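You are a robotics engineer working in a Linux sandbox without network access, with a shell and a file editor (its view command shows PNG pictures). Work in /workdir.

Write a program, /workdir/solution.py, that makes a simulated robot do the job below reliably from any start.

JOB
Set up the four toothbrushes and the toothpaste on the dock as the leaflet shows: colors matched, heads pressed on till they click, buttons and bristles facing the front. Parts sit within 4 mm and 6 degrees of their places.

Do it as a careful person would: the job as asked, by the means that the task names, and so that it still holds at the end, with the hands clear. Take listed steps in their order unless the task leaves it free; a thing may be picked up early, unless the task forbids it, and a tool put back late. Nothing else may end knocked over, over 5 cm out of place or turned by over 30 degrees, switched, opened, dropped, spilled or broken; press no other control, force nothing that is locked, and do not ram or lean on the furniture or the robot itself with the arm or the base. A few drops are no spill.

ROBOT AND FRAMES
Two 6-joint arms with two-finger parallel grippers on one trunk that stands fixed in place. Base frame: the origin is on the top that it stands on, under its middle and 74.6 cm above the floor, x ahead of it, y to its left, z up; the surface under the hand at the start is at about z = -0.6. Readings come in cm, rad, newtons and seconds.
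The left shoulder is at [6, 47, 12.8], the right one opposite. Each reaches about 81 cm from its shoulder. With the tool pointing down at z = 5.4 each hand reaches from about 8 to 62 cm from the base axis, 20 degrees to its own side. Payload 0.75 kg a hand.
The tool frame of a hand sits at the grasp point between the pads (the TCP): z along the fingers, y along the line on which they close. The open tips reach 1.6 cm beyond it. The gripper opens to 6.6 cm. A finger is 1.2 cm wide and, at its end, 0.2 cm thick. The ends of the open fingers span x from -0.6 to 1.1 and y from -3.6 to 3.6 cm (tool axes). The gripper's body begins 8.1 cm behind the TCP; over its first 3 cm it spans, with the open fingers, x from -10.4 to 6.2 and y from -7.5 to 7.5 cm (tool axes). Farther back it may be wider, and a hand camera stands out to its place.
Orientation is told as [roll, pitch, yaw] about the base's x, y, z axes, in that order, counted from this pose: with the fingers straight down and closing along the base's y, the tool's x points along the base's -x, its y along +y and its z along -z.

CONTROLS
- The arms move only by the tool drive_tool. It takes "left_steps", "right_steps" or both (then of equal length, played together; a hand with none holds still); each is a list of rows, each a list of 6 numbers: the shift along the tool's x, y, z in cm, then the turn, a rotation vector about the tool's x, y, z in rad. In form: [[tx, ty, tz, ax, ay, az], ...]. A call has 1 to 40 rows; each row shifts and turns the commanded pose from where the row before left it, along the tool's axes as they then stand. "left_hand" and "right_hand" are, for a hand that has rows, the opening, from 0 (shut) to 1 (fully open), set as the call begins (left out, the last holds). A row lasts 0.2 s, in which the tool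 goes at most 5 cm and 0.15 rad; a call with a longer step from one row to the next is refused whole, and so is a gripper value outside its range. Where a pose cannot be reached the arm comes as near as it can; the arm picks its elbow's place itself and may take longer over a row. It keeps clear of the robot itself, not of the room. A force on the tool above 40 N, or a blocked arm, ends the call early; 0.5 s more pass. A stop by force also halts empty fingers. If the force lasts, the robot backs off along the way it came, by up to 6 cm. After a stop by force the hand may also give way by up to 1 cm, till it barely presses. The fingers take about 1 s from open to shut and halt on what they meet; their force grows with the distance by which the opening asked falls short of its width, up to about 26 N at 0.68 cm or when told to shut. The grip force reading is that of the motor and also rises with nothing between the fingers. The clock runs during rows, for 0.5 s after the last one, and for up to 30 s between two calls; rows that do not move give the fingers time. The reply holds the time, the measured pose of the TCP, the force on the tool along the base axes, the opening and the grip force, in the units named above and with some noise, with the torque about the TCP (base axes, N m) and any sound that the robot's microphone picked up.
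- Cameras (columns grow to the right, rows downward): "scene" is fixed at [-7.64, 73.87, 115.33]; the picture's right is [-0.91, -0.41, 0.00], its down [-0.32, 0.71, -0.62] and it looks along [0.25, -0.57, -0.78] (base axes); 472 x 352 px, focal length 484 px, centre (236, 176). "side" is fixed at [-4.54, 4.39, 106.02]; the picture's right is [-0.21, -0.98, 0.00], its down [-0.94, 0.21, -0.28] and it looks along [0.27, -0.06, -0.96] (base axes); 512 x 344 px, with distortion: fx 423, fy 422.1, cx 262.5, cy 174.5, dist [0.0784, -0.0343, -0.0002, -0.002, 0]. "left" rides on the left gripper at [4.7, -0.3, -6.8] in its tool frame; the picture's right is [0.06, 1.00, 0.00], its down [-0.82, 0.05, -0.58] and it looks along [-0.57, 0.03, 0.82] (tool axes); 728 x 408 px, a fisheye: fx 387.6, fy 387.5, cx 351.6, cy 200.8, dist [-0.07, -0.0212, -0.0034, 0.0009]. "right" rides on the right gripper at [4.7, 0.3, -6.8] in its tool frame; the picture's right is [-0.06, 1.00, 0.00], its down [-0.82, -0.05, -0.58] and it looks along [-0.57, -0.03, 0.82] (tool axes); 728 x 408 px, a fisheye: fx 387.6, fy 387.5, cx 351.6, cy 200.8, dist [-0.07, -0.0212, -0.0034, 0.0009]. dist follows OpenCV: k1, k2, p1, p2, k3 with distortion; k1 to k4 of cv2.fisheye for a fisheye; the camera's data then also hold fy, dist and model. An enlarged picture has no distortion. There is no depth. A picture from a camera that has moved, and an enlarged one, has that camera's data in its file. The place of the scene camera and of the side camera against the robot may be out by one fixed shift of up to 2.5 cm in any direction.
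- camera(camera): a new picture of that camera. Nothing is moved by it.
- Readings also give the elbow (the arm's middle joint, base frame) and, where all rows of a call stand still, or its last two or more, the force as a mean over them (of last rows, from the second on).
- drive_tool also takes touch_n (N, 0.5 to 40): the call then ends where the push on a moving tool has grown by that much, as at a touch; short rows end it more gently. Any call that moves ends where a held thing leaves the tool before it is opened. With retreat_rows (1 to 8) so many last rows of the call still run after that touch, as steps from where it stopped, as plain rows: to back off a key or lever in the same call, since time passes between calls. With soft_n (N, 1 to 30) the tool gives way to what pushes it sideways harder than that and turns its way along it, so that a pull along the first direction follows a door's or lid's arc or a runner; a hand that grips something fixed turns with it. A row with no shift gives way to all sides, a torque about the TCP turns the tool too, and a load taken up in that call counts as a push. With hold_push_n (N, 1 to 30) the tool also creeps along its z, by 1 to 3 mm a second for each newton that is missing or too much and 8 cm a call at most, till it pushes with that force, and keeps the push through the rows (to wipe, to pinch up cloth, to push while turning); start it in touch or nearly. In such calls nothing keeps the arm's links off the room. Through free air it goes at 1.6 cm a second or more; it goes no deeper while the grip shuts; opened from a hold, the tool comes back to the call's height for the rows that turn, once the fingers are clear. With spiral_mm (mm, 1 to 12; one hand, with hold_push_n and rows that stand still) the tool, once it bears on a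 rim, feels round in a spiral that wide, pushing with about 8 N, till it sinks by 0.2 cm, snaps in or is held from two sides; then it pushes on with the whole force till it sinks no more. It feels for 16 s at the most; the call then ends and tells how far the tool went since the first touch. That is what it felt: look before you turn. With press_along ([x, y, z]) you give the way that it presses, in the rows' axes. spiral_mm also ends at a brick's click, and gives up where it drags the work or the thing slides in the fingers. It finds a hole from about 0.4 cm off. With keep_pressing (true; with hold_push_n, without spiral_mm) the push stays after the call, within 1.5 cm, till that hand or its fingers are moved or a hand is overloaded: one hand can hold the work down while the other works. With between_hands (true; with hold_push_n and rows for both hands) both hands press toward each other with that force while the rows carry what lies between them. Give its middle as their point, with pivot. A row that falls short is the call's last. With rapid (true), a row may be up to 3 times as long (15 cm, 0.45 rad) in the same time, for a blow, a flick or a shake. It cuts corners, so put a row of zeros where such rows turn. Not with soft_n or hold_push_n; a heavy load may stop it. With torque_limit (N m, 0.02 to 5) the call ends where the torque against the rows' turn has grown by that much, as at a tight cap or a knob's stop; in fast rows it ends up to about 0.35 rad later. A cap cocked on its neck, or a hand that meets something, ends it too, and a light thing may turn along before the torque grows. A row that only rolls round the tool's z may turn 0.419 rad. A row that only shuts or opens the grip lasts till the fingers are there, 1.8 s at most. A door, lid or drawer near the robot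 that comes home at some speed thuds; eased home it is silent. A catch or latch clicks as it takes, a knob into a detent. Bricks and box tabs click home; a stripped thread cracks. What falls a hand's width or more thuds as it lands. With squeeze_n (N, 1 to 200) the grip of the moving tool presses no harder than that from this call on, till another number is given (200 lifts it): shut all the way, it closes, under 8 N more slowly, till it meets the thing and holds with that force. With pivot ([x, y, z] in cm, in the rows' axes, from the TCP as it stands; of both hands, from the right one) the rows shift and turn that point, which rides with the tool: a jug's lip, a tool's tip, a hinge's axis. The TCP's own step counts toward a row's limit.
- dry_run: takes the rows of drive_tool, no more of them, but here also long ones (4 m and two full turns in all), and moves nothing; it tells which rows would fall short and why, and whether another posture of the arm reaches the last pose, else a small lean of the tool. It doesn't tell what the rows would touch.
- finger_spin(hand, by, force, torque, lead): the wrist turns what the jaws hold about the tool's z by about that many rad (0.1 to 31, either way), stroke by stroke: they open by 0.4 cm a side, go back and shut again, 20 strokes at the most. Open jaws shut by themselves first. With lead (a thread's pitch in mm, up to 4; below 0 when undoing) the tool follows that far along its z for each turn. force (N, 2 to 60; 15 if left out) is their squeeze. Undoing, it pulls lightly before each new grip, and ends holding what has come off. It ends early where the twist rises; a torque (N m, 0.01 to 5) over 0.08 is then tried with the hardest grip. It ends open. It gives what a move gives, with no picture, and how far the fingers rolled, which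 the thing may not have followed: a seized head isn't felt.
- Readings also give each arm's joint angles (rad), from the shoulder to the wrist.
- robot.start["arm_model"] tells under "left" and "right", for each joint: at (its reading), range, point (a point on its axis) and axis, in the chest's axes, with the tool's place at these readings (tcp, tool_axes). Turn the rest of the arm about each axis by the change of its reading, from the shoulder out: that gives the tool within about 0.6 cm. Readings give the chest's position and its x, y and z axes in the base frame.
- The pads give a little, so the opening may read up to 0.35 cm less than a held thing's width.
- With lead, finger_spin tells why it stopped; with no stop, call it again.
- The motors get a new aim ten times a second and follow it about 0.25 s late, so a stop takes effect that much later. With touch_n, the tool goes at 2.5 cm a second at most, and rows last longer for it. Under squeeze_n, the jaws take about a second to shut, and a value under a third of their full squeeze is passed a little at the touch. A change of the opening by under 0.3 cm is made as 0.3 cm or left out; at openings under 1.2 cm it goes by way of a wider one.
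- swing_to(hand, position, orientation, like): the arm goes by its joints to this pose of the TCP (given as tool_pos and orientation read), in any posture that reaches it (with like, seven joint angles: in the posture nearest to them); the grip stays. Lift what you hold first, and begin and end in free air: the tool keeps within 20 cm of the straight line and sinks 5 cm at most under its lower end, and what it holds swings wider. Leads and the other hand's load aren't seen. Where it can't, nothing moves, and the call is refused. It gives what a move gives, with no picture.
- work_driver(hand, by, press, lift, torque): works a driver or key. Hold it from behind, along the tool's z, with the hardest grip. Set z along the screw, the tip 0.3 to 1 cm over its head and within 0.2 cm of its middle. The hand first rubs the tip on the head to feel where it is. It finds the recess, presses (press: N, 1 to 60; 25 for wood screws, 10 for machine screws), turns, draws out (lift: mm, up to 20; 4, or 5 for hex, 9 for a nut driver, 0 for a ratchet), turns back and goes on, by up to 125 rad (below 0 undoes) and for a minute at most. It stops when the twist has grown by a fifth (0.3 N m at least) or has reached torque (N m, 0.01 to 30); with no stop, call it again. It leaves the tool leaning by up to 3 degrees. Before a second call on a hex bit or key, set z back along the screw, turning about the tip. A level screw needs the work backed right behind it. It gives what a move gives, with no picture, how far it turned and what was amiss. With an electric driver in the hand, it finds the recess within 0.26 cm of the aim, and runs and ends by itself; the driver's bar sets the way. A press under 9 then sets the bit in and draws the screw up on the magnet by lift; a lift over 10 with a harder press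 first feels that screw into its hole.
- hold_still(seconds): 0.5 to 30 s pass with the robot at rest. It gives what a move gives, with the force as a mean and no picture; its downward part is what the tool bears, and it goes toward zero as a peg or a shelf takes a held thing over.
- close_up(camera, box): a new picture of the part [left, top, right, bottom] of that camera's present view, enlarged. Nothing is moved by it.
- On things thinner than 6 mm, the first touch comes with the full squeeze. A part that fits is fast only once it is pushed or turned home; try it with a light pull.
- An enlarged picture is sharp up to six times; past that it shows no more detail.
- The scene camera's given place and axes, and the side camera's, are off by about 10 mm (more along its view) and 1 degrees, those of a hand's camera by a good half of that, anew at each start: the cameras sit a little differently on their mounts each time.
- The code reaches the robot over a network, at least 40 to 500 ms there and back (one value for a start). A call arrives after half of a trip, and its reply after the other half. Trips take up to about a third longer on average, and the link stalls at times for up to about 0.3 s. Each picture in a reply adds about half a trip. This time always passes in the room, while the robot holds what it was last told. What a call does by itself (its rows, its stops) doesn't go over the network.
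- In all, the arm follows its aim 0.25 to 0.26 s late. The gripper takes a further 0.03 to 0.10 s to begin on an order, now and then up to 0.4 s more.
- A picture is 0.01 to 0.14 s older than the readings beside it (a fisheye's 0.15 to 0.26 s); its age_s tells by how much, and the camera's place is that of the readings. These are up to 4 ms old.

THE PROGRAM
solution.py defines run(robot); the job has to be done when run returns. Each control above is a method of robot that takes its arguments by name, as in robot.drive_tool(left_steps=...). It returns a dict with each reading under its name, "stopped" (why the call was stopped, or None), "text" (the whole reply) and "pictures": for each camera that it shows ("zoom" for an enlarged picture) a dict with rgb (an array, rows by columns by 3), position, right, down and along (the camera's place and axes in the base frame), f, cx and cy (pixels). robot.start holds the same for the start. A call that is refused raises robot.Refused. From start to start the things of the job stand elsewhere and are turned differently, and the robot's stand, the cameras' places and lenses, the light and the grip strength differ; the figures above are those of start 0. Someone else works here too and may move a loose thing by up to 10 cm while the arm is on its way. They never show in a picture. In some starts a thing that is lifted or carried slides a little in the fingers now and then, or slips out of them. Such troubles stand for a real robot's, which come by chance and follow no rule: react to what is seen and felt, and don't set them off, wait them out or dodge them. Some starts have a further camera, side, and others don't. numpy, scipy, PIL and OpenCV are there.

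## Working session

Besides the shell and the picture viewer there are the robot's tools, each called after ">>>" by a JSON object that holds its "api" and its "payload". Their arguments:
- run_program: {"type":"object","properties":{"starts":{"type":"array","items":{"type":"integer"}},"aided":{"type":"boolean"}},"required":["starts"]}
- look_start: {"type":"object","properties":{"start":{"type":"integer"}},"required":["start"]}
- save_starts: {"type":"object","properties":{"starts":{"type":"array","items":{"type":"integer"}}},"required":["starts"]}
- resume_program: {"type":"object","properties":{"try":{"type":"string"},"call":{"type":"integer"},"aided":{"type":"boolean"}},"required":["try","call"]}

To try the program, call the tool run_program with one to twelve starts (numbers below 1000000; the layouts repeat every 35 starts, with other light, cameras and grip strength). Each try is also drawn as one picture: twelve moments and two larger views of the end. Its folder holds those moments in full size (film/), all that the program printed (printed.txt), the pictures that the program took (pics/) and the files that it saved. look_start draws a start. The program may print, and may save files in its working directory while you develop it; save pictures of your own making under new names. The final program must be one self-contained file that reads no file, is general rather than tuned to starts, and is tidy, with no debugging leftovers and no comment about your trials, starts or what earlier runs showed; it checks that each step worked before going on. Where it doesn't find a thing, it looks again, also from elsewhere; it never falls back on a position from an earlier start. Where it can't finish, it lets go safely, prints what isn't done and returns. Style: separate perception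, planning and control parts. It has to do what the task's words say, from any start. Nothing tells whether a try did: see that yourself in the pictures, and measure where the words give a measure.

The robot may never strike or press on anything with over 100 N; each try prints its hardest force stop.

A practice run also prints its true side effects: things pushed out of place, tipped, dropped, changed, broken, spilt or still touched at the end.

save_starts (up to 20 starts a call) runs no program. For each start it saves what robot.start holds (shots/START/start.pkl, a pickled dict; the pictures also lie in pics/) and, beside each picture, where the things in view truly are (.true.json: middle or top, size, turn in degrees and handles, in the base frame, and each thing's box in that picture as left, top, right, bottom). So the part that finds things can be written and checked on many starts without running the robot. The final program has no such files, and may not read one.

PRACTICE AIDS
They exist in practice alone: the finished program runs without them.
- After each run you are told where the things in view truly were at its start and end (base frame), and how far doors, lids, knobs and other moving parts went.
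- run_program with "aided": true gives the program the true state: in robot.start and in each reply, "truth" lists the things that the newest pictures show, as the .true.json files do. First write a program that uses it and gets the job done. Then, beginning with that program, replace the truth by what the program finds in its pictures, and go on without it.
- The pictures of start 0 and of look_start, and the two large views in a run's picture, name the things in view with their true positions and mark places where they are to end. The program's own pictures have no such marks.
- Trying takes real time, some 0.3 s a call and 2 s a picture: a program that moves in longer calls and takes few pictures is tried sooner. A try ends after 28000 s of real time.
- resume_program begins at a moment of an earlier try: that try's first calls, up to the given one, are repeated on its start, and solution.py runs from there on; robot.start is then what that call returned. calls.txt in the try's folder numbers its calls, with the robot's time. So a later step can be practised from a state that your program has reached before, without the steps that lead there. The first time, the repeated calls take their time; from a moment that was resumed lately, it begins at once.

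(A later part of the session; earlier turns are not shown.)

View /workdir/view/a.png

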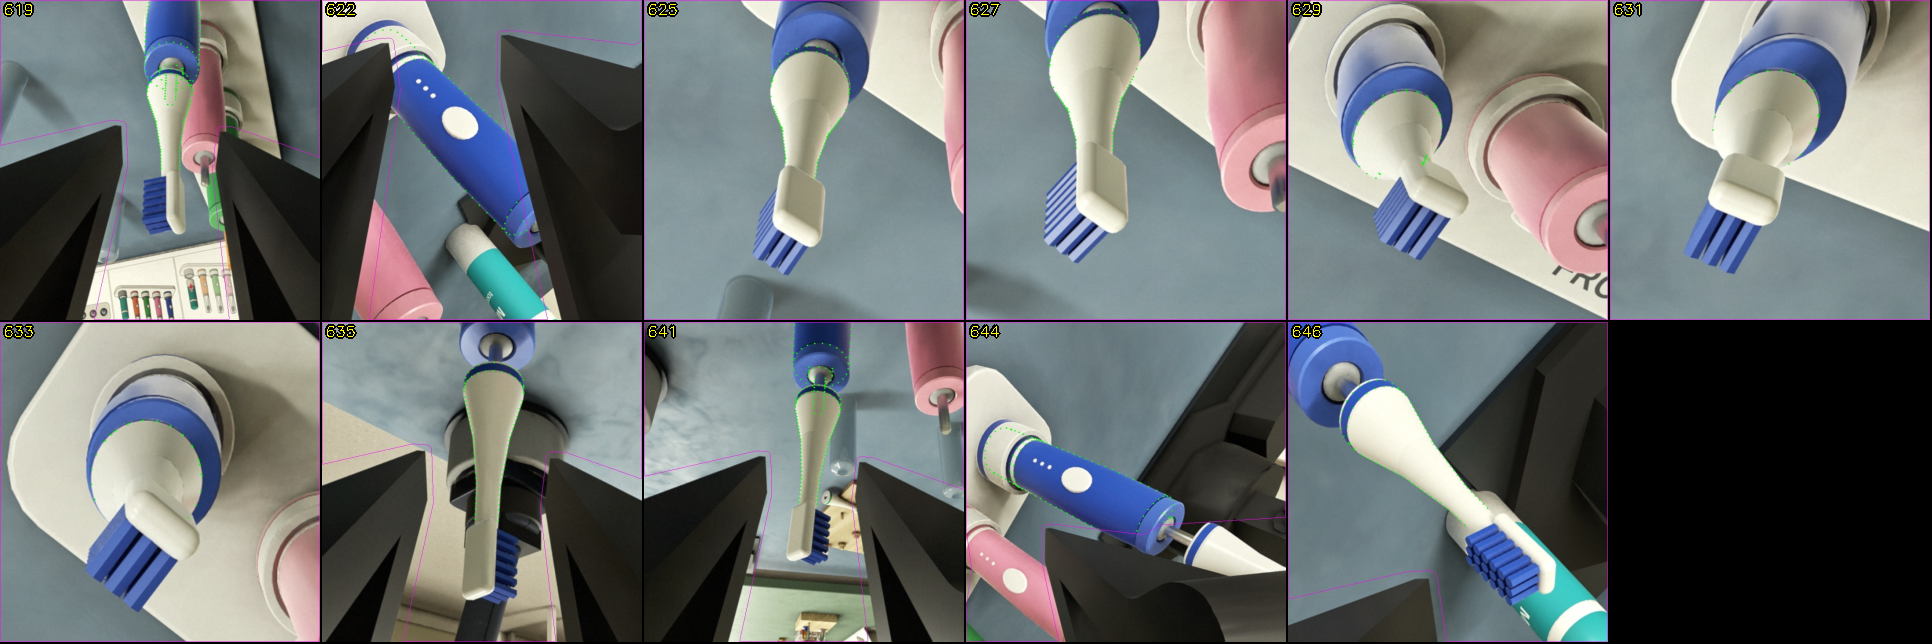

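```bash
cd /workdir && ls src && wc -l src/*.py && cat src/55_grasps.py
```

```text
00_geometry.py
05_arm.py
10_shapes.py
15_models.py
20_view.py
30_fit.py
35_search.py
37_detect.py
38_spin.py
39_calibration.py
50_paths.py
55_grasps.py
70_control.py
80_job.py
90_job.py
   133 src/00_geometry.py
    80 src/05_arm.py
   152 src/10_shapes.py
   255 src/15_models.py
   104 src/20_view.py
    92 src/30_fit.py
    93 src/35_search.py
   130 src/37_detect.py
    60 src/38_spin.py
    72 src/39_calibration.py
   144 src/50_paths.py
   195 src/55_grasps.py
   201 src/70_control.py
   350 src/80_job.py
   387 src/90_job.py
  2448 total
BACK_OFF = np.array([2.6, 0, -6.5])


def tool_poses(heights, pitches, flips):
    """Poses of the tool in the frame of a part that it holds."""
    return shift(on_axis(heights)) @ turn(1, (90 + pitches) * DEG) @ turn(2, np.pi * flips) @ shift(-PINCH)


class Handling:
    """How a kind of part is handled.

    A hold is (height on the part, pitch of the fingers toward its foot in degrees, cost), with the camera on the
    side of the foot or, if `flipped`, of the top.  Just to get the part out of a tight spot, it may be taken with
    any pitch at the heights `waists`.  The fingers come with `opening` and meet the part at about `width`.
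    `rise` is how far the part slides onto its seat; it is lined up at the first height of `gate` and is past the
    narrowest place at the second.  Then it is brought to the heights `halts`, and let go at the last."""

    def __init__(self, holds, flipped, waists, opening, width, rise, gate, halts=(0,), squeeze=200):
        self.heights, pitches, self.costs = np.array(holds + flipped, float).T
        flips = np.arange(len(pitches)) >= len(holds)
        self.grasps, self.usual = tool_poses(self.heights, pitches, flips), ~flips & (pitches > 10)
        heights, pitches, flips = np.reshape(np.meshgrid(waists, np.linspace(-60, 80, 8), [0, 1]), (3, -1))
        self.makeshifts, self.makeshift_costs = tool_poses(heights, pitches, flips), 2 + (pitches / 80) ** 2
        self.opening, self.width, self.squeeze = opening, width, squeeze
        self.rise, self.gate, self.halts = rise, gate, halts


HANDLING = {
    HANDLE: Handling([(6, 25, 0.8), (6, 40, 0.3), (6.2, 52, 0), (10.7, 65, 0.4), (10.7, 78, 0.4)], [(6, 20, 2)],
                     waists=[3.5, 6.5, 10], opening=5.2, width=2.8, rise=2.78, gate=(3.28, 2.36)),
    RING: Handling([(1.05, 30, 0.6), (1.1, 45, 0.2), (1.12, 60, 0), (1.1, 75, 0), (1, 90, 0)], [],
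                   waists=[1.1], opening=4.2, width=2.5, rise=2.83, gate=(1.11, 0.19)),
    HEAD: Handling([(2.5, 15, 0.4), (2.5, 30, 0.3), (3.4, 22, 0.6), (4.2, 22, 0.9), (3, 0, 2), (3.4, -20, 2),
                    (3.4, 45, 0.1), (3.4, 60, 0), (3.4, 75, 0)],
                   [(2.6, 20, 0.4), (3.4, 10, 0.3), (3.4, 28, 0.4), (4.2, 20, 0.4), (3.4, -15, 2)],
                   waists=[2, 3.4, 4.8], opening=2.3, width=0.9, rise=2.13, gate=(2.63, 1.71), halts=[1.6]),
    COVER: Handling([(2.6, 28, 0.9), (3.2, 45, 0.5), (4.2, 58, 0.2), (5.5, 70, 0), (6.5, 80, 0)], [(4.2, 10, 2)],
                    waists=[1.6, 4.2, 6.6], opening=4.3, width=2.5, rise=7.6, gate=(8.1, 6.95), halts=[2.7, 1.1],
                    squeeze=14),
    PASTE: Handling([(6, 25, 0.8), (6, 40, 0.3), (7, 52, 0), (10.5, 65, 0.3), (11, 78, 0.3)], [(6, 10, 2)],
                    waists=[4, 7, 10.5], opening=5.8, width=3.5, rise=2.78, gate=(3.28, 2.36))}


def efforts(space, tools, rise):
    """How awkward it is to reach the tool poses, to back off from them and to rise from them; inf if impossible."""
    poses = np.stack([tools @ shift(BACK_OFF), tools @ shift(BACK_OFF / 2), tools, up(rise) @ tools], -3)
    q = space.kinematics.angles(poses)
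    usable = in_range(q).all(-1) & (np.abs(np.diff(q, axis=-2)).max((-1, -2), initial=0) < 0.9)
    result = np.full(usable.shape, np.inf)
    if usable.any():
        q = q[usable].reshape(-1, 6)
        free = space.clearances(q)[1] + 0.15
        free[:, :len(space.balls)] /= np.clip(0.37 - 0.12 * space.balls[:, 2], 0.2, 1)  # the fingertips need least room
        leeway, slack = free.min(1), np.minimum(q - JOINT_LOW, JOINT_HIGH - q).min(1)
        cost = np.where((leeway > 0.25) & (slack > 0.02), 0.5 / np.maximum(leeway, 0.25) ** 2 + 0.05 / slack, np.inf)
        result[usable] = cost.reshape(-1, 4).max(1)
    return result


def misgivings(part, tools):
    """Costs of tool poses for each arm that keep a failed way of taking a part from being tried again and again."""
    tips = apply(tools, TIPS[None])
    return (RANDOM.uniform(0, 0.05 + 0.5 * min(part.setbacks, 4), tools.shape[:-2] + (len(SIDES),))
            + sum(3 * np.exp(-norm(tips - place) / 0.6) for place in part.fumbles))


class Route:
    """The cheapest ways to bring a part to its goal: directly, or by standing it down to take it anew.

    `stations` are the poses where it may stand, the goal first; at each it may have any of the TURNS."""

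    STOPOVER, DETOUR = 3.0, 10.0

    def __init__(self, shape, spaces, stations):
        self.shape, self.handling, self.spaces = shape, HANDLING[shape], spaces
        self.poses = stations[:, None] @ TURNS
        tools = self.poses[:, :, None] @ self.handling.grasps
        effort = np.stack([efforts(space, tools, self.handling.rise + 2.5) for space in spaces.values()], -1)
        count = len(TURNS)
        # By station, turn of the part, turn of the grasp on the part, hold and arm.
        effort = effort[:, (np.arange(count)[:, None] + np.arange(count)) % count] + self.handling.costs[:, None] / 2
        left_to_turn = np.abs(wrap(np.arange(count) * 2 * np.pi / count)) * (shape in FRONTS)
        self.from_station = np.full(self.poses.shape[:2], np.inf)
        self.from_station[0] = 1.5 * (left_to_turn > 0) + 0.8 * left_to_turn
        for _ in range(3):
            self.from_hand = (effort + self.from_station[..., None, None, None]).min((0, 1))
            self.from_station[1:] = self.STOPOVER + (effort[1:] + self.from_hand).min((2, 3, 4))

    def grasps(self, pose, ground, anyhow=False):
        """Tool poses for the part in a pose, and the route's cost by each with each arm.

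        `ground` tells what is beneath points.  With `anyhow`, makeshift holds and a slanting hand count too."""
        handling, lies = self.handling, tilt_of(pose) > 1
        holds, onward = handling.grasps, np.minimum(self.from_hand, self.DETOUR) + handling.costs[:, None] / 2
        if anyhow:
            holds = np.vstack([holds, handling.makeshifts])
            onward = np.hstack([onward, 0 * onward[:, :1] + self.DETOUR + handling.makeshift_costs[:, None]])
        roll = wrap(np.arctan2(pose[2, 1], pose[2, 0]) * len(TURNS)) / len(TURNS) * lies
        # The closing fingers line up a part that lies a little askew between them.
        skews = np.array([0, -10, 10, -20, 20] if lies else [0])[:, None, None] * DEG
        tools = pose @ turn(2, roll) @ TURNS[:, None] @ holds
        pinches = shift(apply(tools, PINCH[None])[..., 0, :])
        tools = pinches @ turn(2, skews) @ inverse(pinches) @ tools
        ends = [hull[:4] for opening in (0, handling.opening + 0.2) for hull in finger_hulls(opening)[:2]]
        tips = apply(tools, np.vstack(ends))
        depth = (ground(tips.reshape(-1, 3)).reshape(tips.shape) - tips)[..., 2].max(-1)
        hull = apply(pose, self.shape.hull)
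        afloat = np.clip((hull - ground(hull))[:, 2].min(), 0, 0.3)  # the ground is truly higher by that much
        lift, slant = np.maximum(depth + afloat + 0.18, 0), tools[..., 2, 1]
        tools[..., :3, 3] += lift[..., None] * (UPWARD - LEVEL * slant[..., None] * tools[..., :3, 1])
        usable = (np.abs(slant) < (0.36 if anyhow or not lies else 0.06)) & (lift < 1.1)
        cost = np.full(usable.shape + (len(self.spaces),), np.inf)
        cost[usable] = np.stack([efforts(space, tools[usable], 3.5) for space in self.spaces.values()], -1)
        risk = 25 * skews ** 2 + 50 * lies * slant ** 2 + 15 * np.maximum(lift - 0.6, 0) ** 2
        return tools, cost + onward + risk[..., None]

    def pick(self, part, ground, anyhow):
        """The cost, the arm and the tool pose of the best grasp."""
        tools, cost = self.grasps(part.pose, ground, anyhow)
        best = cheapest(cost + misgivings(part, tools))
        return cost[best], list(self.spaces)[best[3]], tools[best[:3]]

    def place(self, side, in_hand, stances, ground, aside):
        """Whether the best place for the part that an arm holds is its goal, and the part's pose there.

        A part that cannot be stood up from this grasp is laid down in one of the `stances`, but handier."""
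        space = self.spaces[side]
        cost = self.from_station + efforts(space, self.poses @ inverse(in_hand), self.handling.rise + 2.5)
        seen_end_on = abs(unit(PINCH - space.kinematics.mount[:3, 3]) @ in_hand[:3, 2]) > 0.91
        if aside or seen_end_on:
            cost[0] = np.inf
        if cost.min() < self.DETOUR + self.STOPOVER:
            best = cheapest(cost)
            return best[0] == 0, self.poses[best]
        for stance in stances:
            poses = self.poses[1:, ::4] @ stance
            cost = efforts(space, up(0.2) @ poses @ inverse(in_hand), 2)
            usable = np.isfinite(cost)
            if usable.any():
                cost[usable] += [min(self.grasps(pose, ground)[1].min(), 99) for pose in poses[usable]]
                return False, poses[cheapest(cost)]
        raise Setback('there is no place to put the load')


def turn_wanted(part):
    """The turn that brings a seated part's front ahead or, if that has not been found, into sight."""
    return -yaw_of(part.offset) if part.front_known or abs(yaw_of(part.offset)) > 0.5 else 1.0


def strain_for(head):
    """How to shift a head while turning it, so that its handle stays behind.

    A loose head is eased up its shaft.  One that sits deep, or has dragged the handle round before,
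    is leaned along the dock till the handle binds in its socket."""
    if head.offset[2, 3] > 1.2 and abs(yaw_of(head.support.offset)) < 6 * DEG:
        return up(0.12)
    socket = head.support.goal @ up(1.4)
    return up(-0.3) @ socket @ turn(1, 4 * DEG) @ inverse(socket)


def plan_twist(spaces, part, angle, height_cost=0.0):
    """The arm and tool pose with which to turn a standing part by an angle, and how much of it this grasp can do."""
    handling = HANDLING[part.shape]
    tools = part.pose @ TURNS[:, None] @ handling.grasps[handling.usual]
    effort = np.stack([efforts(space, tools, -0.9 * handling.halts[-1]) for space in spaces.values()], -1)
    effort += (handling.costs + height_cost * handling.heights)[handling.usual, None]
    step = 2 * np.pi / len(TURNS)
    strokes = np.minimum(np.arange(1, abs(angle) // step + 2) * step, abs(angle))
    sense = int(np.sign(angle))
    worst = np.maximum.accumulate([np.roll(effort, -index * sense, 0) for index in range(len(strokes) + 1)])
    rest = abs(angle) - strokes
    best = cheapest(worst[1:] + (1.5 * (rest > 0) + 2 * rest)[:, None, None, None] + misgivings(part, tools))
    return list(spaces)[best[3]], tools[best[1:3]], sense * strokes[best[0]]


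def centred(in_hand):
    """A part's pose in the hand once the closing fingers have brought its axis into their middle plane."""
    in_hand = shift(-PINCH) @ in_hand
    axis = in_hand[:3, 2]
    in_hand = from_twist(np.r_[0, 0, 0, np.cross(axis, unit(axis * [1, 0, 1]))]) @ in_hand
    in_hand[1, 3] = 0
    return shift(PINCH) @ in_hand


def free_spots(scene, count):
    """Poses on the table, in front of the robot and apart from each other, that have the most room round them."""
    places = np.pad(grid((13, -30), (42, 31), 2), ((0, 0), (0, 1)))
    room = np.min([shape.distance(apply(inverse(pose), places + [0, 0, 0.5]), 9) for shape, pose in scene.solids()], 0)
    worth = np.where(room > 3.5, room - 0.15 * np.abs(places[:, 1]), -np.inf)
    spots = []
    while len(spots) < count and np.isfinite(worth).any():
        place = places[np.argmax(worth)]
        spots.append(shift(place))
        worth[norm(places - place) < 9] = -np.inf
    return spots
```

```bash
cd /workdir && cat src/90_job.py
```

```text
# ======================================================================================
# The job
# ======================================================================================

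class Job(Cell):
    """Takes, places, turns and presses the parts."""

    SQUARE = 2 * DEG

    def spaces_for(self, part):
        handling = HANDLING[part.shape]
        return {side: self.space(arm, hand_balls(handling.opening, handling.width), [part])
                for side, arm in self.arms.items()}

    def route(self, part, stopovers=4):
        return Route(part.shape, self.spaces_for(part), np.array([part.goal] + free_spots(self.scene, stopovers)))

    def take(self, arm, part, tool):
        """Close the fingers on a part, after a last look from close by."""
        handling, planned, middle = HANDLING[part.shape], part.pose, part.middle
        if abs(arm.width - handling.opening) > 0.3:
            arm.grip(handling.opening)
        self.travel(arm, arm.true.angles(tool @ shift(BACK_OFF)))
        if not self.refit(arm.look(around(part.corners, 0.5)), part, 0.25) or norm(part.middle - middle) > 0.8:
            raise Setback(f'the {part.name} has moved')
        tool = part.pose @ inverse(planned) @ tool
        try:
            self.close_in(arm, tool)
            arm.grip(0, squeeze_n=handling.squeeze)
            LOG('  shut', arm.width, arm.reply[arm.side + '_grasp_force'])
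            if abs(arm.width - handling.width) > 0.6:
                raise Setback(f'the fingers missed the {part.name}')
        except Setback:
            part.fumbles.append(apply(tool, TIPS[None]))
            arm.grip(handling.opening)
            arm.slide(tool @ shift(BACK_OFF))
            raise
        arm.load, arm.in_hand = part, centred(inverse(arm.tool) @ part.pose)
        arm.stance, arm.hitches = part.shape.stance(part.pose), 0
        part.held, part.pose = True, None

    def close_in(self, arm, tool):
        """Bring the open fingers round a part, without leaning on whatever they may meet."""
        def miss():
            return apply(tool - arm.tool, PINCH[None])[0]

        def leans():
            return -miss()[2] > arm.give(9) or arm.force[2] > 11

        arm.slide(tool, pace=0.3)
        if norm(miss()) > 0.9:
            raise Setback('something is in the way of the fingers')
        if norm(miss()) > 0.18 and not leans():
            arm.come_again(tool[:3, :3] @ BACK_OFF / 2, np.clip(miss(), -0.3, 0.3))
        if norm(miss()) > 0.35 or leans():
            arm.slide(up(0.05) @ arm.tool)
        LOG('  at', to_twist(inverse(tool) @ arm.tool), arm.force)

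    def check_hold(self, arm, points=np.zeros((0, 3))):
        """See how the load sits in the fingers; return the view, which also shows the points."""
        part = arm.load
        for margin in (0.5, 3):
            if arm.width < 0.3:
                raise Setback(f'the {part.name} has slipped out')
            view = arm.look(np.vstack([around(apply(arm.load_pose, part.shape.corners), margin), points]))
            fit = fit_in_hand(view, part.shape, arm.tool, arm.in_hand, self.scene.screens())
            LOG('  hold', fit.score, fit.shown, arm.width, to_twist(inverse(arm.tool @ shift(PINCH)) @ fit.pose @ inverse(arm.in_hand) @ shift(PINCH)), DEV.compare(part, fit.pose))
            SHOW('hold', view, (part.shape, fit.pose))
            if fit.score > (0.5 if margin < 1 else 0.4) and fit.shown > 0.1:
                arm.in_hand = inverse(arm.tool) @ fit.pose
                return view
        raise Setback(f'the {part.name} does not sit well in the fingers')

    def check_seat(self, arm, slack):
        """See the load and as much as shows of its seat in one picture, so that the arm's errors drop out."""
        part = arm.load
        view = self.check_hold(arm, around(part.mouth, 5 if part.support.shape is DOCK else 0.6))
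        return self.fit_seat(view, part, slack)

    def release(self, arm, pose):
        """Let go of the load, which should come to rest in the given pose; back off and see whether it did."""
        part = arm.load
        arm.load, part.held, part.pose = None, False, pose
        arm.grip(HANDLING[part.shape].opening)
        arm.slide(arm.tool @ shift(BACK_OFF))
        if part.shape is COVER and part.sits(2):
            self.look_on_seat(part)
            return
        view = arm.look(around(part.corners, 2))
        if part.support.shape is HANDLE and part.sits(2):
            self.refit(view, part.support, 0.15)
        if not self.refit(view, part, 0.2) and part.pose is not None:
            self.examine(part)

    def pick(self, part):
        self.examine(part)
        if part.shape in FRONTS and not part.front_known:
            self.find_front(part)
        if part.shape is COVER and tilt_of(part.pose) > 1:
            self.find_open_end(part)
        if self.scene.missing():
            raise Setback(f'something near the {part.name} has moved')
        plan = None
        for stopovers in (0, 4):
            route = self.route(part, stopovers)
            with suppress(Setback):
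                plan = route.pick(part, self.scene.ground, anyhow=stopovers > 0)
                if plan[0] < 6.5:
                    break
        if plan is None:
            raise Setback(f'the {part.name} cannot be taken where it is')
        arm, tool = self.arms[plan[1]], plan[2]
        LOG('PICK', part.name, *plan[:2], len(route.poses), 'pitch', np.arcsin(-tool[2, 2]) / DEG, tool[:3, 3], arm.true.angles(tool))
        self.take(arm, part, tool)
        part.clicked = False
        on_brush = arm.load_pose[2, 3] > HANDLE_SHOULDER
        arm.slide(up(HANDLING[part.shape].rise + 1.5 if on_brush else 3.5) @ arm.tool, pace=0.3)
        self.check_hold(arm)
        return arm, route

    def put(self, arm, route, aside=False):
        """Bring the load to its seat, or else to the best spot on the table."""
        stances = [arm.stance, *(shift(on_axis([0, 1.5, 4])) @ arm.load.shape.stance(arm.load_pose))]
        at_goal, target = route.place(arm.side, arm.in_hand, stances, self.scene.ground, aside)
        LOG('PUT', arm.load.name, at_goal, yaw_of(inverse(arm.load.goal) @ target) / DEG, 'hold', (inverse(arm.in_hand) @ shift(PINCH))[2, 3], 'flipped' * int(arm.in_hand[0, 2] > 0), np.arcsin(-arm.in_hand[2, 2]) / DEG, arm.true.angles(target @ inverse(arm.in_hand)))
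        if at_goal:
            target = self.seat(arm, turn(2, yaw_of(target)))
        else:
            self.travel(arm, arm.true.angles(up(2) @ target @ inverse(arm.in_hand)))
            with suppress(Setback):
                self.check_hold(arm)
            arm.slide(up(0.6) @ target @ inverse(arm.in_hand), pace=0.15)
            arm.glide(UPWARD * (target - arm.load_pose)[2, 3])
        self.release(arm, target)

    def seat(self, arm, attitude):
        """Lower the load onto its seat; return its pose there."""
        part, handling = arm.load, HANDLING[arm.load.shape]
        hover = handling.rise + 2

        def tool_for(height):
            return shift(part.over_seat(height)) @ attitude @ inverse(arm.in_hand)

        self.sight(part.support, part.mouth, near=arm.true.angles(tool_for(hover)))
        if not self.check_seat(arm, 0.25):
            self.examine(part.support)
        self.travel(arm, arm.true.angles(tool_for(hover)))
        self.check_hold(arm)
        safe_height = arm.tool[2, 3]
        try:
            self.pass_gate(arm, tool_for)
            self.slide_home(arm, tool_for)
        except Setback:
            rise = max(safe_height - arm.tool[2, 3], part.over_seat(hover)[2] - arm.load_pose[2, 3])
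            arm.slide(up(rise) @ arm.tool, pace=0.3)
            raise
        return shift(part.over_seat(handling.halts[-1])) @ attitude

    def pass_gate(self, arm, tool_for):
        """Bring the load past the narrowest place; `tool_for` gives the tool's pose for a height over the seat."""
        part, (above, through) = arm.load, HANDLING[arm.load.shape].gate
        # The camera is least sure of distances, so further tries are spread along its line of sight.
        ahead = unit((arm.load_pose - arm.true.camera(arm.q))[:3, 3] * LEVEL)
        # A cover passes the bristles best when it is a little toward the front.
        middle = -0.16 * part.goal[:3, 1] * (part.shape is COVER)
        for distance in (0, 0.12, -0.12, 0.24, -0.24):
            self.check_upright(arm, 8 * DEG)
            aside = middle + ahead * distance + RANDOM.normal(0, 0.07, 3) * LEVEL * (part.setbacks > 0)
            arm.slide(*shift(aside) @ [tool_for(above + 1.5), tool_for(above)], pace=0.2)
            self.line_up(arm, above, aside)
            if self.lower(arm, through, 0.22):
                self.check_upright(arm, 10 * DEG)
                return
        raise Setback(f'the {part.name} does not go on')

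    def slide_home(self, arm, tool_for):
        """Bring the load on down to where it is let go; a cover is kept upright and centred on its long way."""
        part, is_cover = arm.load, arm.load.shape is COVER
        for height in HANDLING[part.shape].halts:
            arrived = self.lower(arm, height + 0.05, 0.8 if is_cover else 0.4, centring=is_cover)
            if is_cover and tilt_of(arm.load_pose) > 5 * DEG:
                self.check_upright(arm, 16 * DEG)
                arm.slide(tool_for(max(height, (arm.load_pose - part.goal)[2, 3])), pace=0.2)
            if not arrived and height == HANDLING[part.shape].halts[0]:
                raise Setback(f'the {part.name} did not go home')
            if arrived and is_cover:
                self.line_up(arm, height, leeway=2.2)

    def check_upright(self, arm, allowed):
        if tilt_of(arm.load_pose) > allowed:
            raise Setback(f'the {arm.load.name} has swung in the fingers')

    def line_up(self, arm, height, aside=0, leeway=1.0):
        """Come down to a height over the seat again and again, till the load's foot is seen right there."""
        for allowed, share in ((0.05, 0.9), (0.06, 0.7), (0.08, 0.6), (0.12, 0.6), (np.inf, 0)):
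            self.check_seat(arm, 0.1)
            miss = arm.load.over_seat(height) + aside - arm.load_pose[:3, 3]
            LOG('  over', miss, aside)
            if norm(miss * [1, 1, 0.6]) > 1:
                raise Setback(f'the {arm.load.name} has slid in the fingers')
            if norm(miss * [1, 1, 0.12]) < leeway * allowed:
                return
            arm.come_again(2.6 * UPWARD, share * miss * [1, 1, 0.7])

    def lower(self, arm, height, allowed, centring=False):
        """Go on down till the load is at a height over its seat; return whether it fell short by less than allowed."""
        target = arm.load.over_seat(height)
        for _ in range(2):
            way = target - arm.load_pose[:3, 3]
            arm.glide(way * [centring, centring, way[2] < 0])
            self.check_hold(arm)
            LOG('  down', height, (arm.load_pose - arm.load.goal)[:3, 3], 'tilt %.1f' % (tilt_of(arm.load_pose) / DEG), arm.reply[arm.side + '_force'])
            shortfall = arm.load_pose[2, 3] - target[2]
            sticks = allowed < shortfall < max(1.6 * allowed, arm.give(7))  # so much may be due to the joints' friction
            if not sticks or tilt_of(arm.load_pose) > 8 * DEG:
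                break
        return shortfall < allowed

    def twist(self, part, angle, strain=np.eye(4), then_press=False):
        """Turn a part on its seat by an angle, or as far as one grasp can; `strain` shifts or leans it meanwhile."""
        side, tool, stroke = plan_twist(self.spaces_for(part), part, angle)
        arm = self.arms[side]
        LOG('TWIST', part.name, side, angle / DEG, stroke / DEG, 'lean', tilt_of(strain) / DEG, then_press, 'z', part.offset[2, 3], 'pitch', np.arcsin(-tool[2, 2]) / DEG, arm.true.angles(tool))
        self.take(arm, part, tool)
        pose = shift(arm.load_pose[:3, 3]) @ turn(2, yaw_of(arm.load_pose))
        arc = pose @ turn(2, np.linspace(0, stroke, 2 + int(abs(stroke) / 0.15))) @ inverse(arm.in_hand)
        try:
            arm.slide(*strain @ arc, pace=0.6)
            LOG('  turned', to_twist(inverse(pose @ turn(2, stroke)) @ arm.load_pose))
            if then_press:
                self.press(arm, arc[-1])
            elif tilt_of(strain) > DEG:
                arm.slide(arc[-1], pace=0.3)
        finally:
            pose[2, 3] = part.goal[2, 3] if part.clicked else arm.load_pose[2, 3]
            self.release(arm, pose @ turn(2, yaw_of(inverse(pose) @ arm.load_pose)))

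    def press(self, arm, tool):
        """Press the held head down harder and harder, till it clicks."""
        for force in (6, 12, 16, 20, 23, 26, 29, 32, 35):
            arm.bear_down(up(arm.tool[2, 3] - tool[2, 3]) @ tool, force)
            LOG('  press', force, to_twist(shift(-tool[:3, 3]) @ arm.tool @ inverse(tool) @ shift(tool[:3, 3])), arm.reply[arm.side + '_force'], arm.width, arm.reply.get('heard'))
            if arm.load.clicked or arm.tool[2, 3] < tool[2, 3] - 2:
                break
        arm.bear_down(arm.tool, 0)

    def shake_down(self, cover):
        """Roll a cover to and fro between loose fingers, where it has caught on the head's foot."""
        side, tool, stroke = plan_twist(self.spaces_for(cover), cover, RANDOM.choice([-0.4, 0.4]), height_cost=0.5)
        arm = self.arms[side]
        LOG('SHAKE', side, stroke / DEG, 'z', cover.offset[2, 3], 'pitch', np.arcsin(-tool[2, 2]) / DEG)
        self.take(arm, cover, tool)
        turns, nudges = np.array([0, 1, 1, 0, 0]) * stroke, np.outer([1, -1, 1, -1, 0], [0, 0.7, 0])
        try:
            arm.grip(HANDLING[COVER].width + 0.5)
            arm.slide(*arm.load_pose @ turn(2, turns) @ inverse(arm.in_hand) @ shift(nudges), pace=0.3)
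        finally:
            self.release(arm, cover.goal)

    def advance(self, part):
        """Do the next thing that a part needs."""
        holder = self.holder
        if holder and holder.width < 0.3:
            holder.load.lose(holder.tool[:3, 3])
            holder.load = None
        elif self.scene.uncertain():
            self.search()
        elif holder:
            holder.hitches += 1
            self.put(holder, self.route(holder.load), aside=holder.hitches > 2)
        elif part.shape is COVER and part.sits(2.2) and not part.sits() and part.tries % 5:
            self.shake_down(part)
        elif not part.sits(1.8 * (part.shape is HEAD)):
            self.put(*self.pick(part))
        elif part.shape is HANDLE:
            self.square_handle(part)
        elif part.shape is HEAD:
            self.fasten_head(part)
        else:
            part.done = True

    def is_square(self, handle, leeway=1.0):
        return handle.sits() and handle.front_known and abs(yaw_of(handle.offset)) < leeway * self.SQUARE

    def square_handle(self, handle):
        self.find_front(handle)
        handle.done = self.is_square(handle, 1 + handle.tries / 20)
        head = next(part for part in self.scene.parts if part.support is handle and part.shape is HEAD)
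        if not handle.done and head.clicked and handle.setbacks % 2:  # a handle may be hemmed in by its neighbours
            self.twist(head, turn_wanted(handle))
            head.done = False
        elif not handle.done:
            self.twist(handle, turn_wanted(handle))

    def fasten_head(self, head):
        """Turn a head on its shaft till it is square with its handle, press it on, and measure it once more."""
        handle = head.support
        measured = all([self.find_front(handle), self.find_front(head)]) or head.tries > 20
        head.skew = yaw_of(head.offset)
        LOG('  skew', head.skew / DEG, 'handle', yaw_of(handle.offset) / DEG, measured, head.front_known, handle.front_known, 'z', head.offset[2, 3])
        if not handle.front_known or not (measured or self.is_square(handle, 5)):
            self.twist(handle, turn_wanted(handle))
        elif not measured or abs(head.skew) > self.SQUARE * (1.6 + head.tries / 20):
            self.twist(head, turn_wanted(head), strain_for(head))
        elif head.clicked or (head.tries > 10 and head.sits()):
            # The two now turn as one, so they share what angle is left between them.
            handle.seat = shift(handle.seat[:3, 3]) @ turn(2, -0.4 * head.skew)
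            head.done, handle.done = True, self.is_square(handle)
        else:
            self.twist(head, -head.skew, then_press=True)

    def do_step(self, parts):
        """Seat the parts of one of the leaflet's steps, the one with the longest way first."""
        places = [part.middle for part in parts if part.pose is not None]
        queue = [part for part in parts if not part.done]
        if not self.scene.missing():
            queue.sort(key=lambda part: -norm(part.goal[:3, 3] - np.mean(places, 0)))
        while queue:
            part = queue[0]
            part.tries += 1
            if part.tries > 40:
                raise Stuck(f'the {part.name} could not be seated')
            try:
                self.advance(part)
            except Setback as setback:
                print(f'Trying anew: {setback}')
                LOG('SETBACK', setback)
                part.setbacks += 1
                if not part.held:
                    queue.append(queue.pop(0))
            if part.done:
                LOG('DONE', part.name, to_twist(part.offset), DEV.save(self, part.name))
                queue.remove(part)

    def inspect(self):
        """Look over the finished work; what does not pass has to be done again."""
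        handles, _, _, covers, pastes = self.scene.steps
        for parts, look in ((handles, self.find_front), (covers, self.look_on_seat), (pastes, self.examine)):
            for part in parts:
                if not self.scene.missing():
                    with suppress(Setback):
                        look(part)
                    part.done = self.is_square(part, 1.6) if part.shape is HANDLE else part.sits()
                    LOG('INSPECT', part.name, part.done, part.sits(9) and to_twist(part.offset))

    def open_steps(self):
        return [parts for parts in self.scene.steps if not all(part.done for part in parts)]

    def do_all(self):
        """Take the leaflet's steps in their order, till the work passes inspection."""
        for _ in range(4):
            while self.open_steps():
                self.do_step(self.open_steps()[0])
            self.inspect()
            if not self.open_steps():
                return

    def withdraw(self):
        """Set down what is still held, and take both hands away."""
        for _ in range(3):
            with suppress(Setback):
                if self.holder:
                    self.put(self.holder, self.route(self.holder.load), aside=True)
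                for arm in self.arms.values():
                    self.park(arm)

    def report(self):
        """Print how the finished brushes were seen to stand, and what is not done."""
        for part in self.scene.parts:
            if part.shape is HEAD and part.done and part.support.sits():
                button = yaw_of(inverse(self.scene.dock.pose) @ part.support.pose)
                print(f'{part.colour}: button {button / DEG:+.0f} deg, bristles {(button + part.skew) / DEG:+.0f} deg,',
                      'clicked' if part.clicked else 'no click heard')
        left = [part.name for part in self.scene.parts if not part.done]
        print('Not done: ' + ', '.join(left) if left else 'All parts are in their places.')


def run(robot):
    job = Job(robot)
    try:
        job.wake()
        job.search(job.calibrate())
        job.do_all()
    except Exception as trouble:  # whatever it is, the hands still have to let go safely
        print(f'Giving up: {trouble!r}')
    job.withdraw()
    job.report()
```

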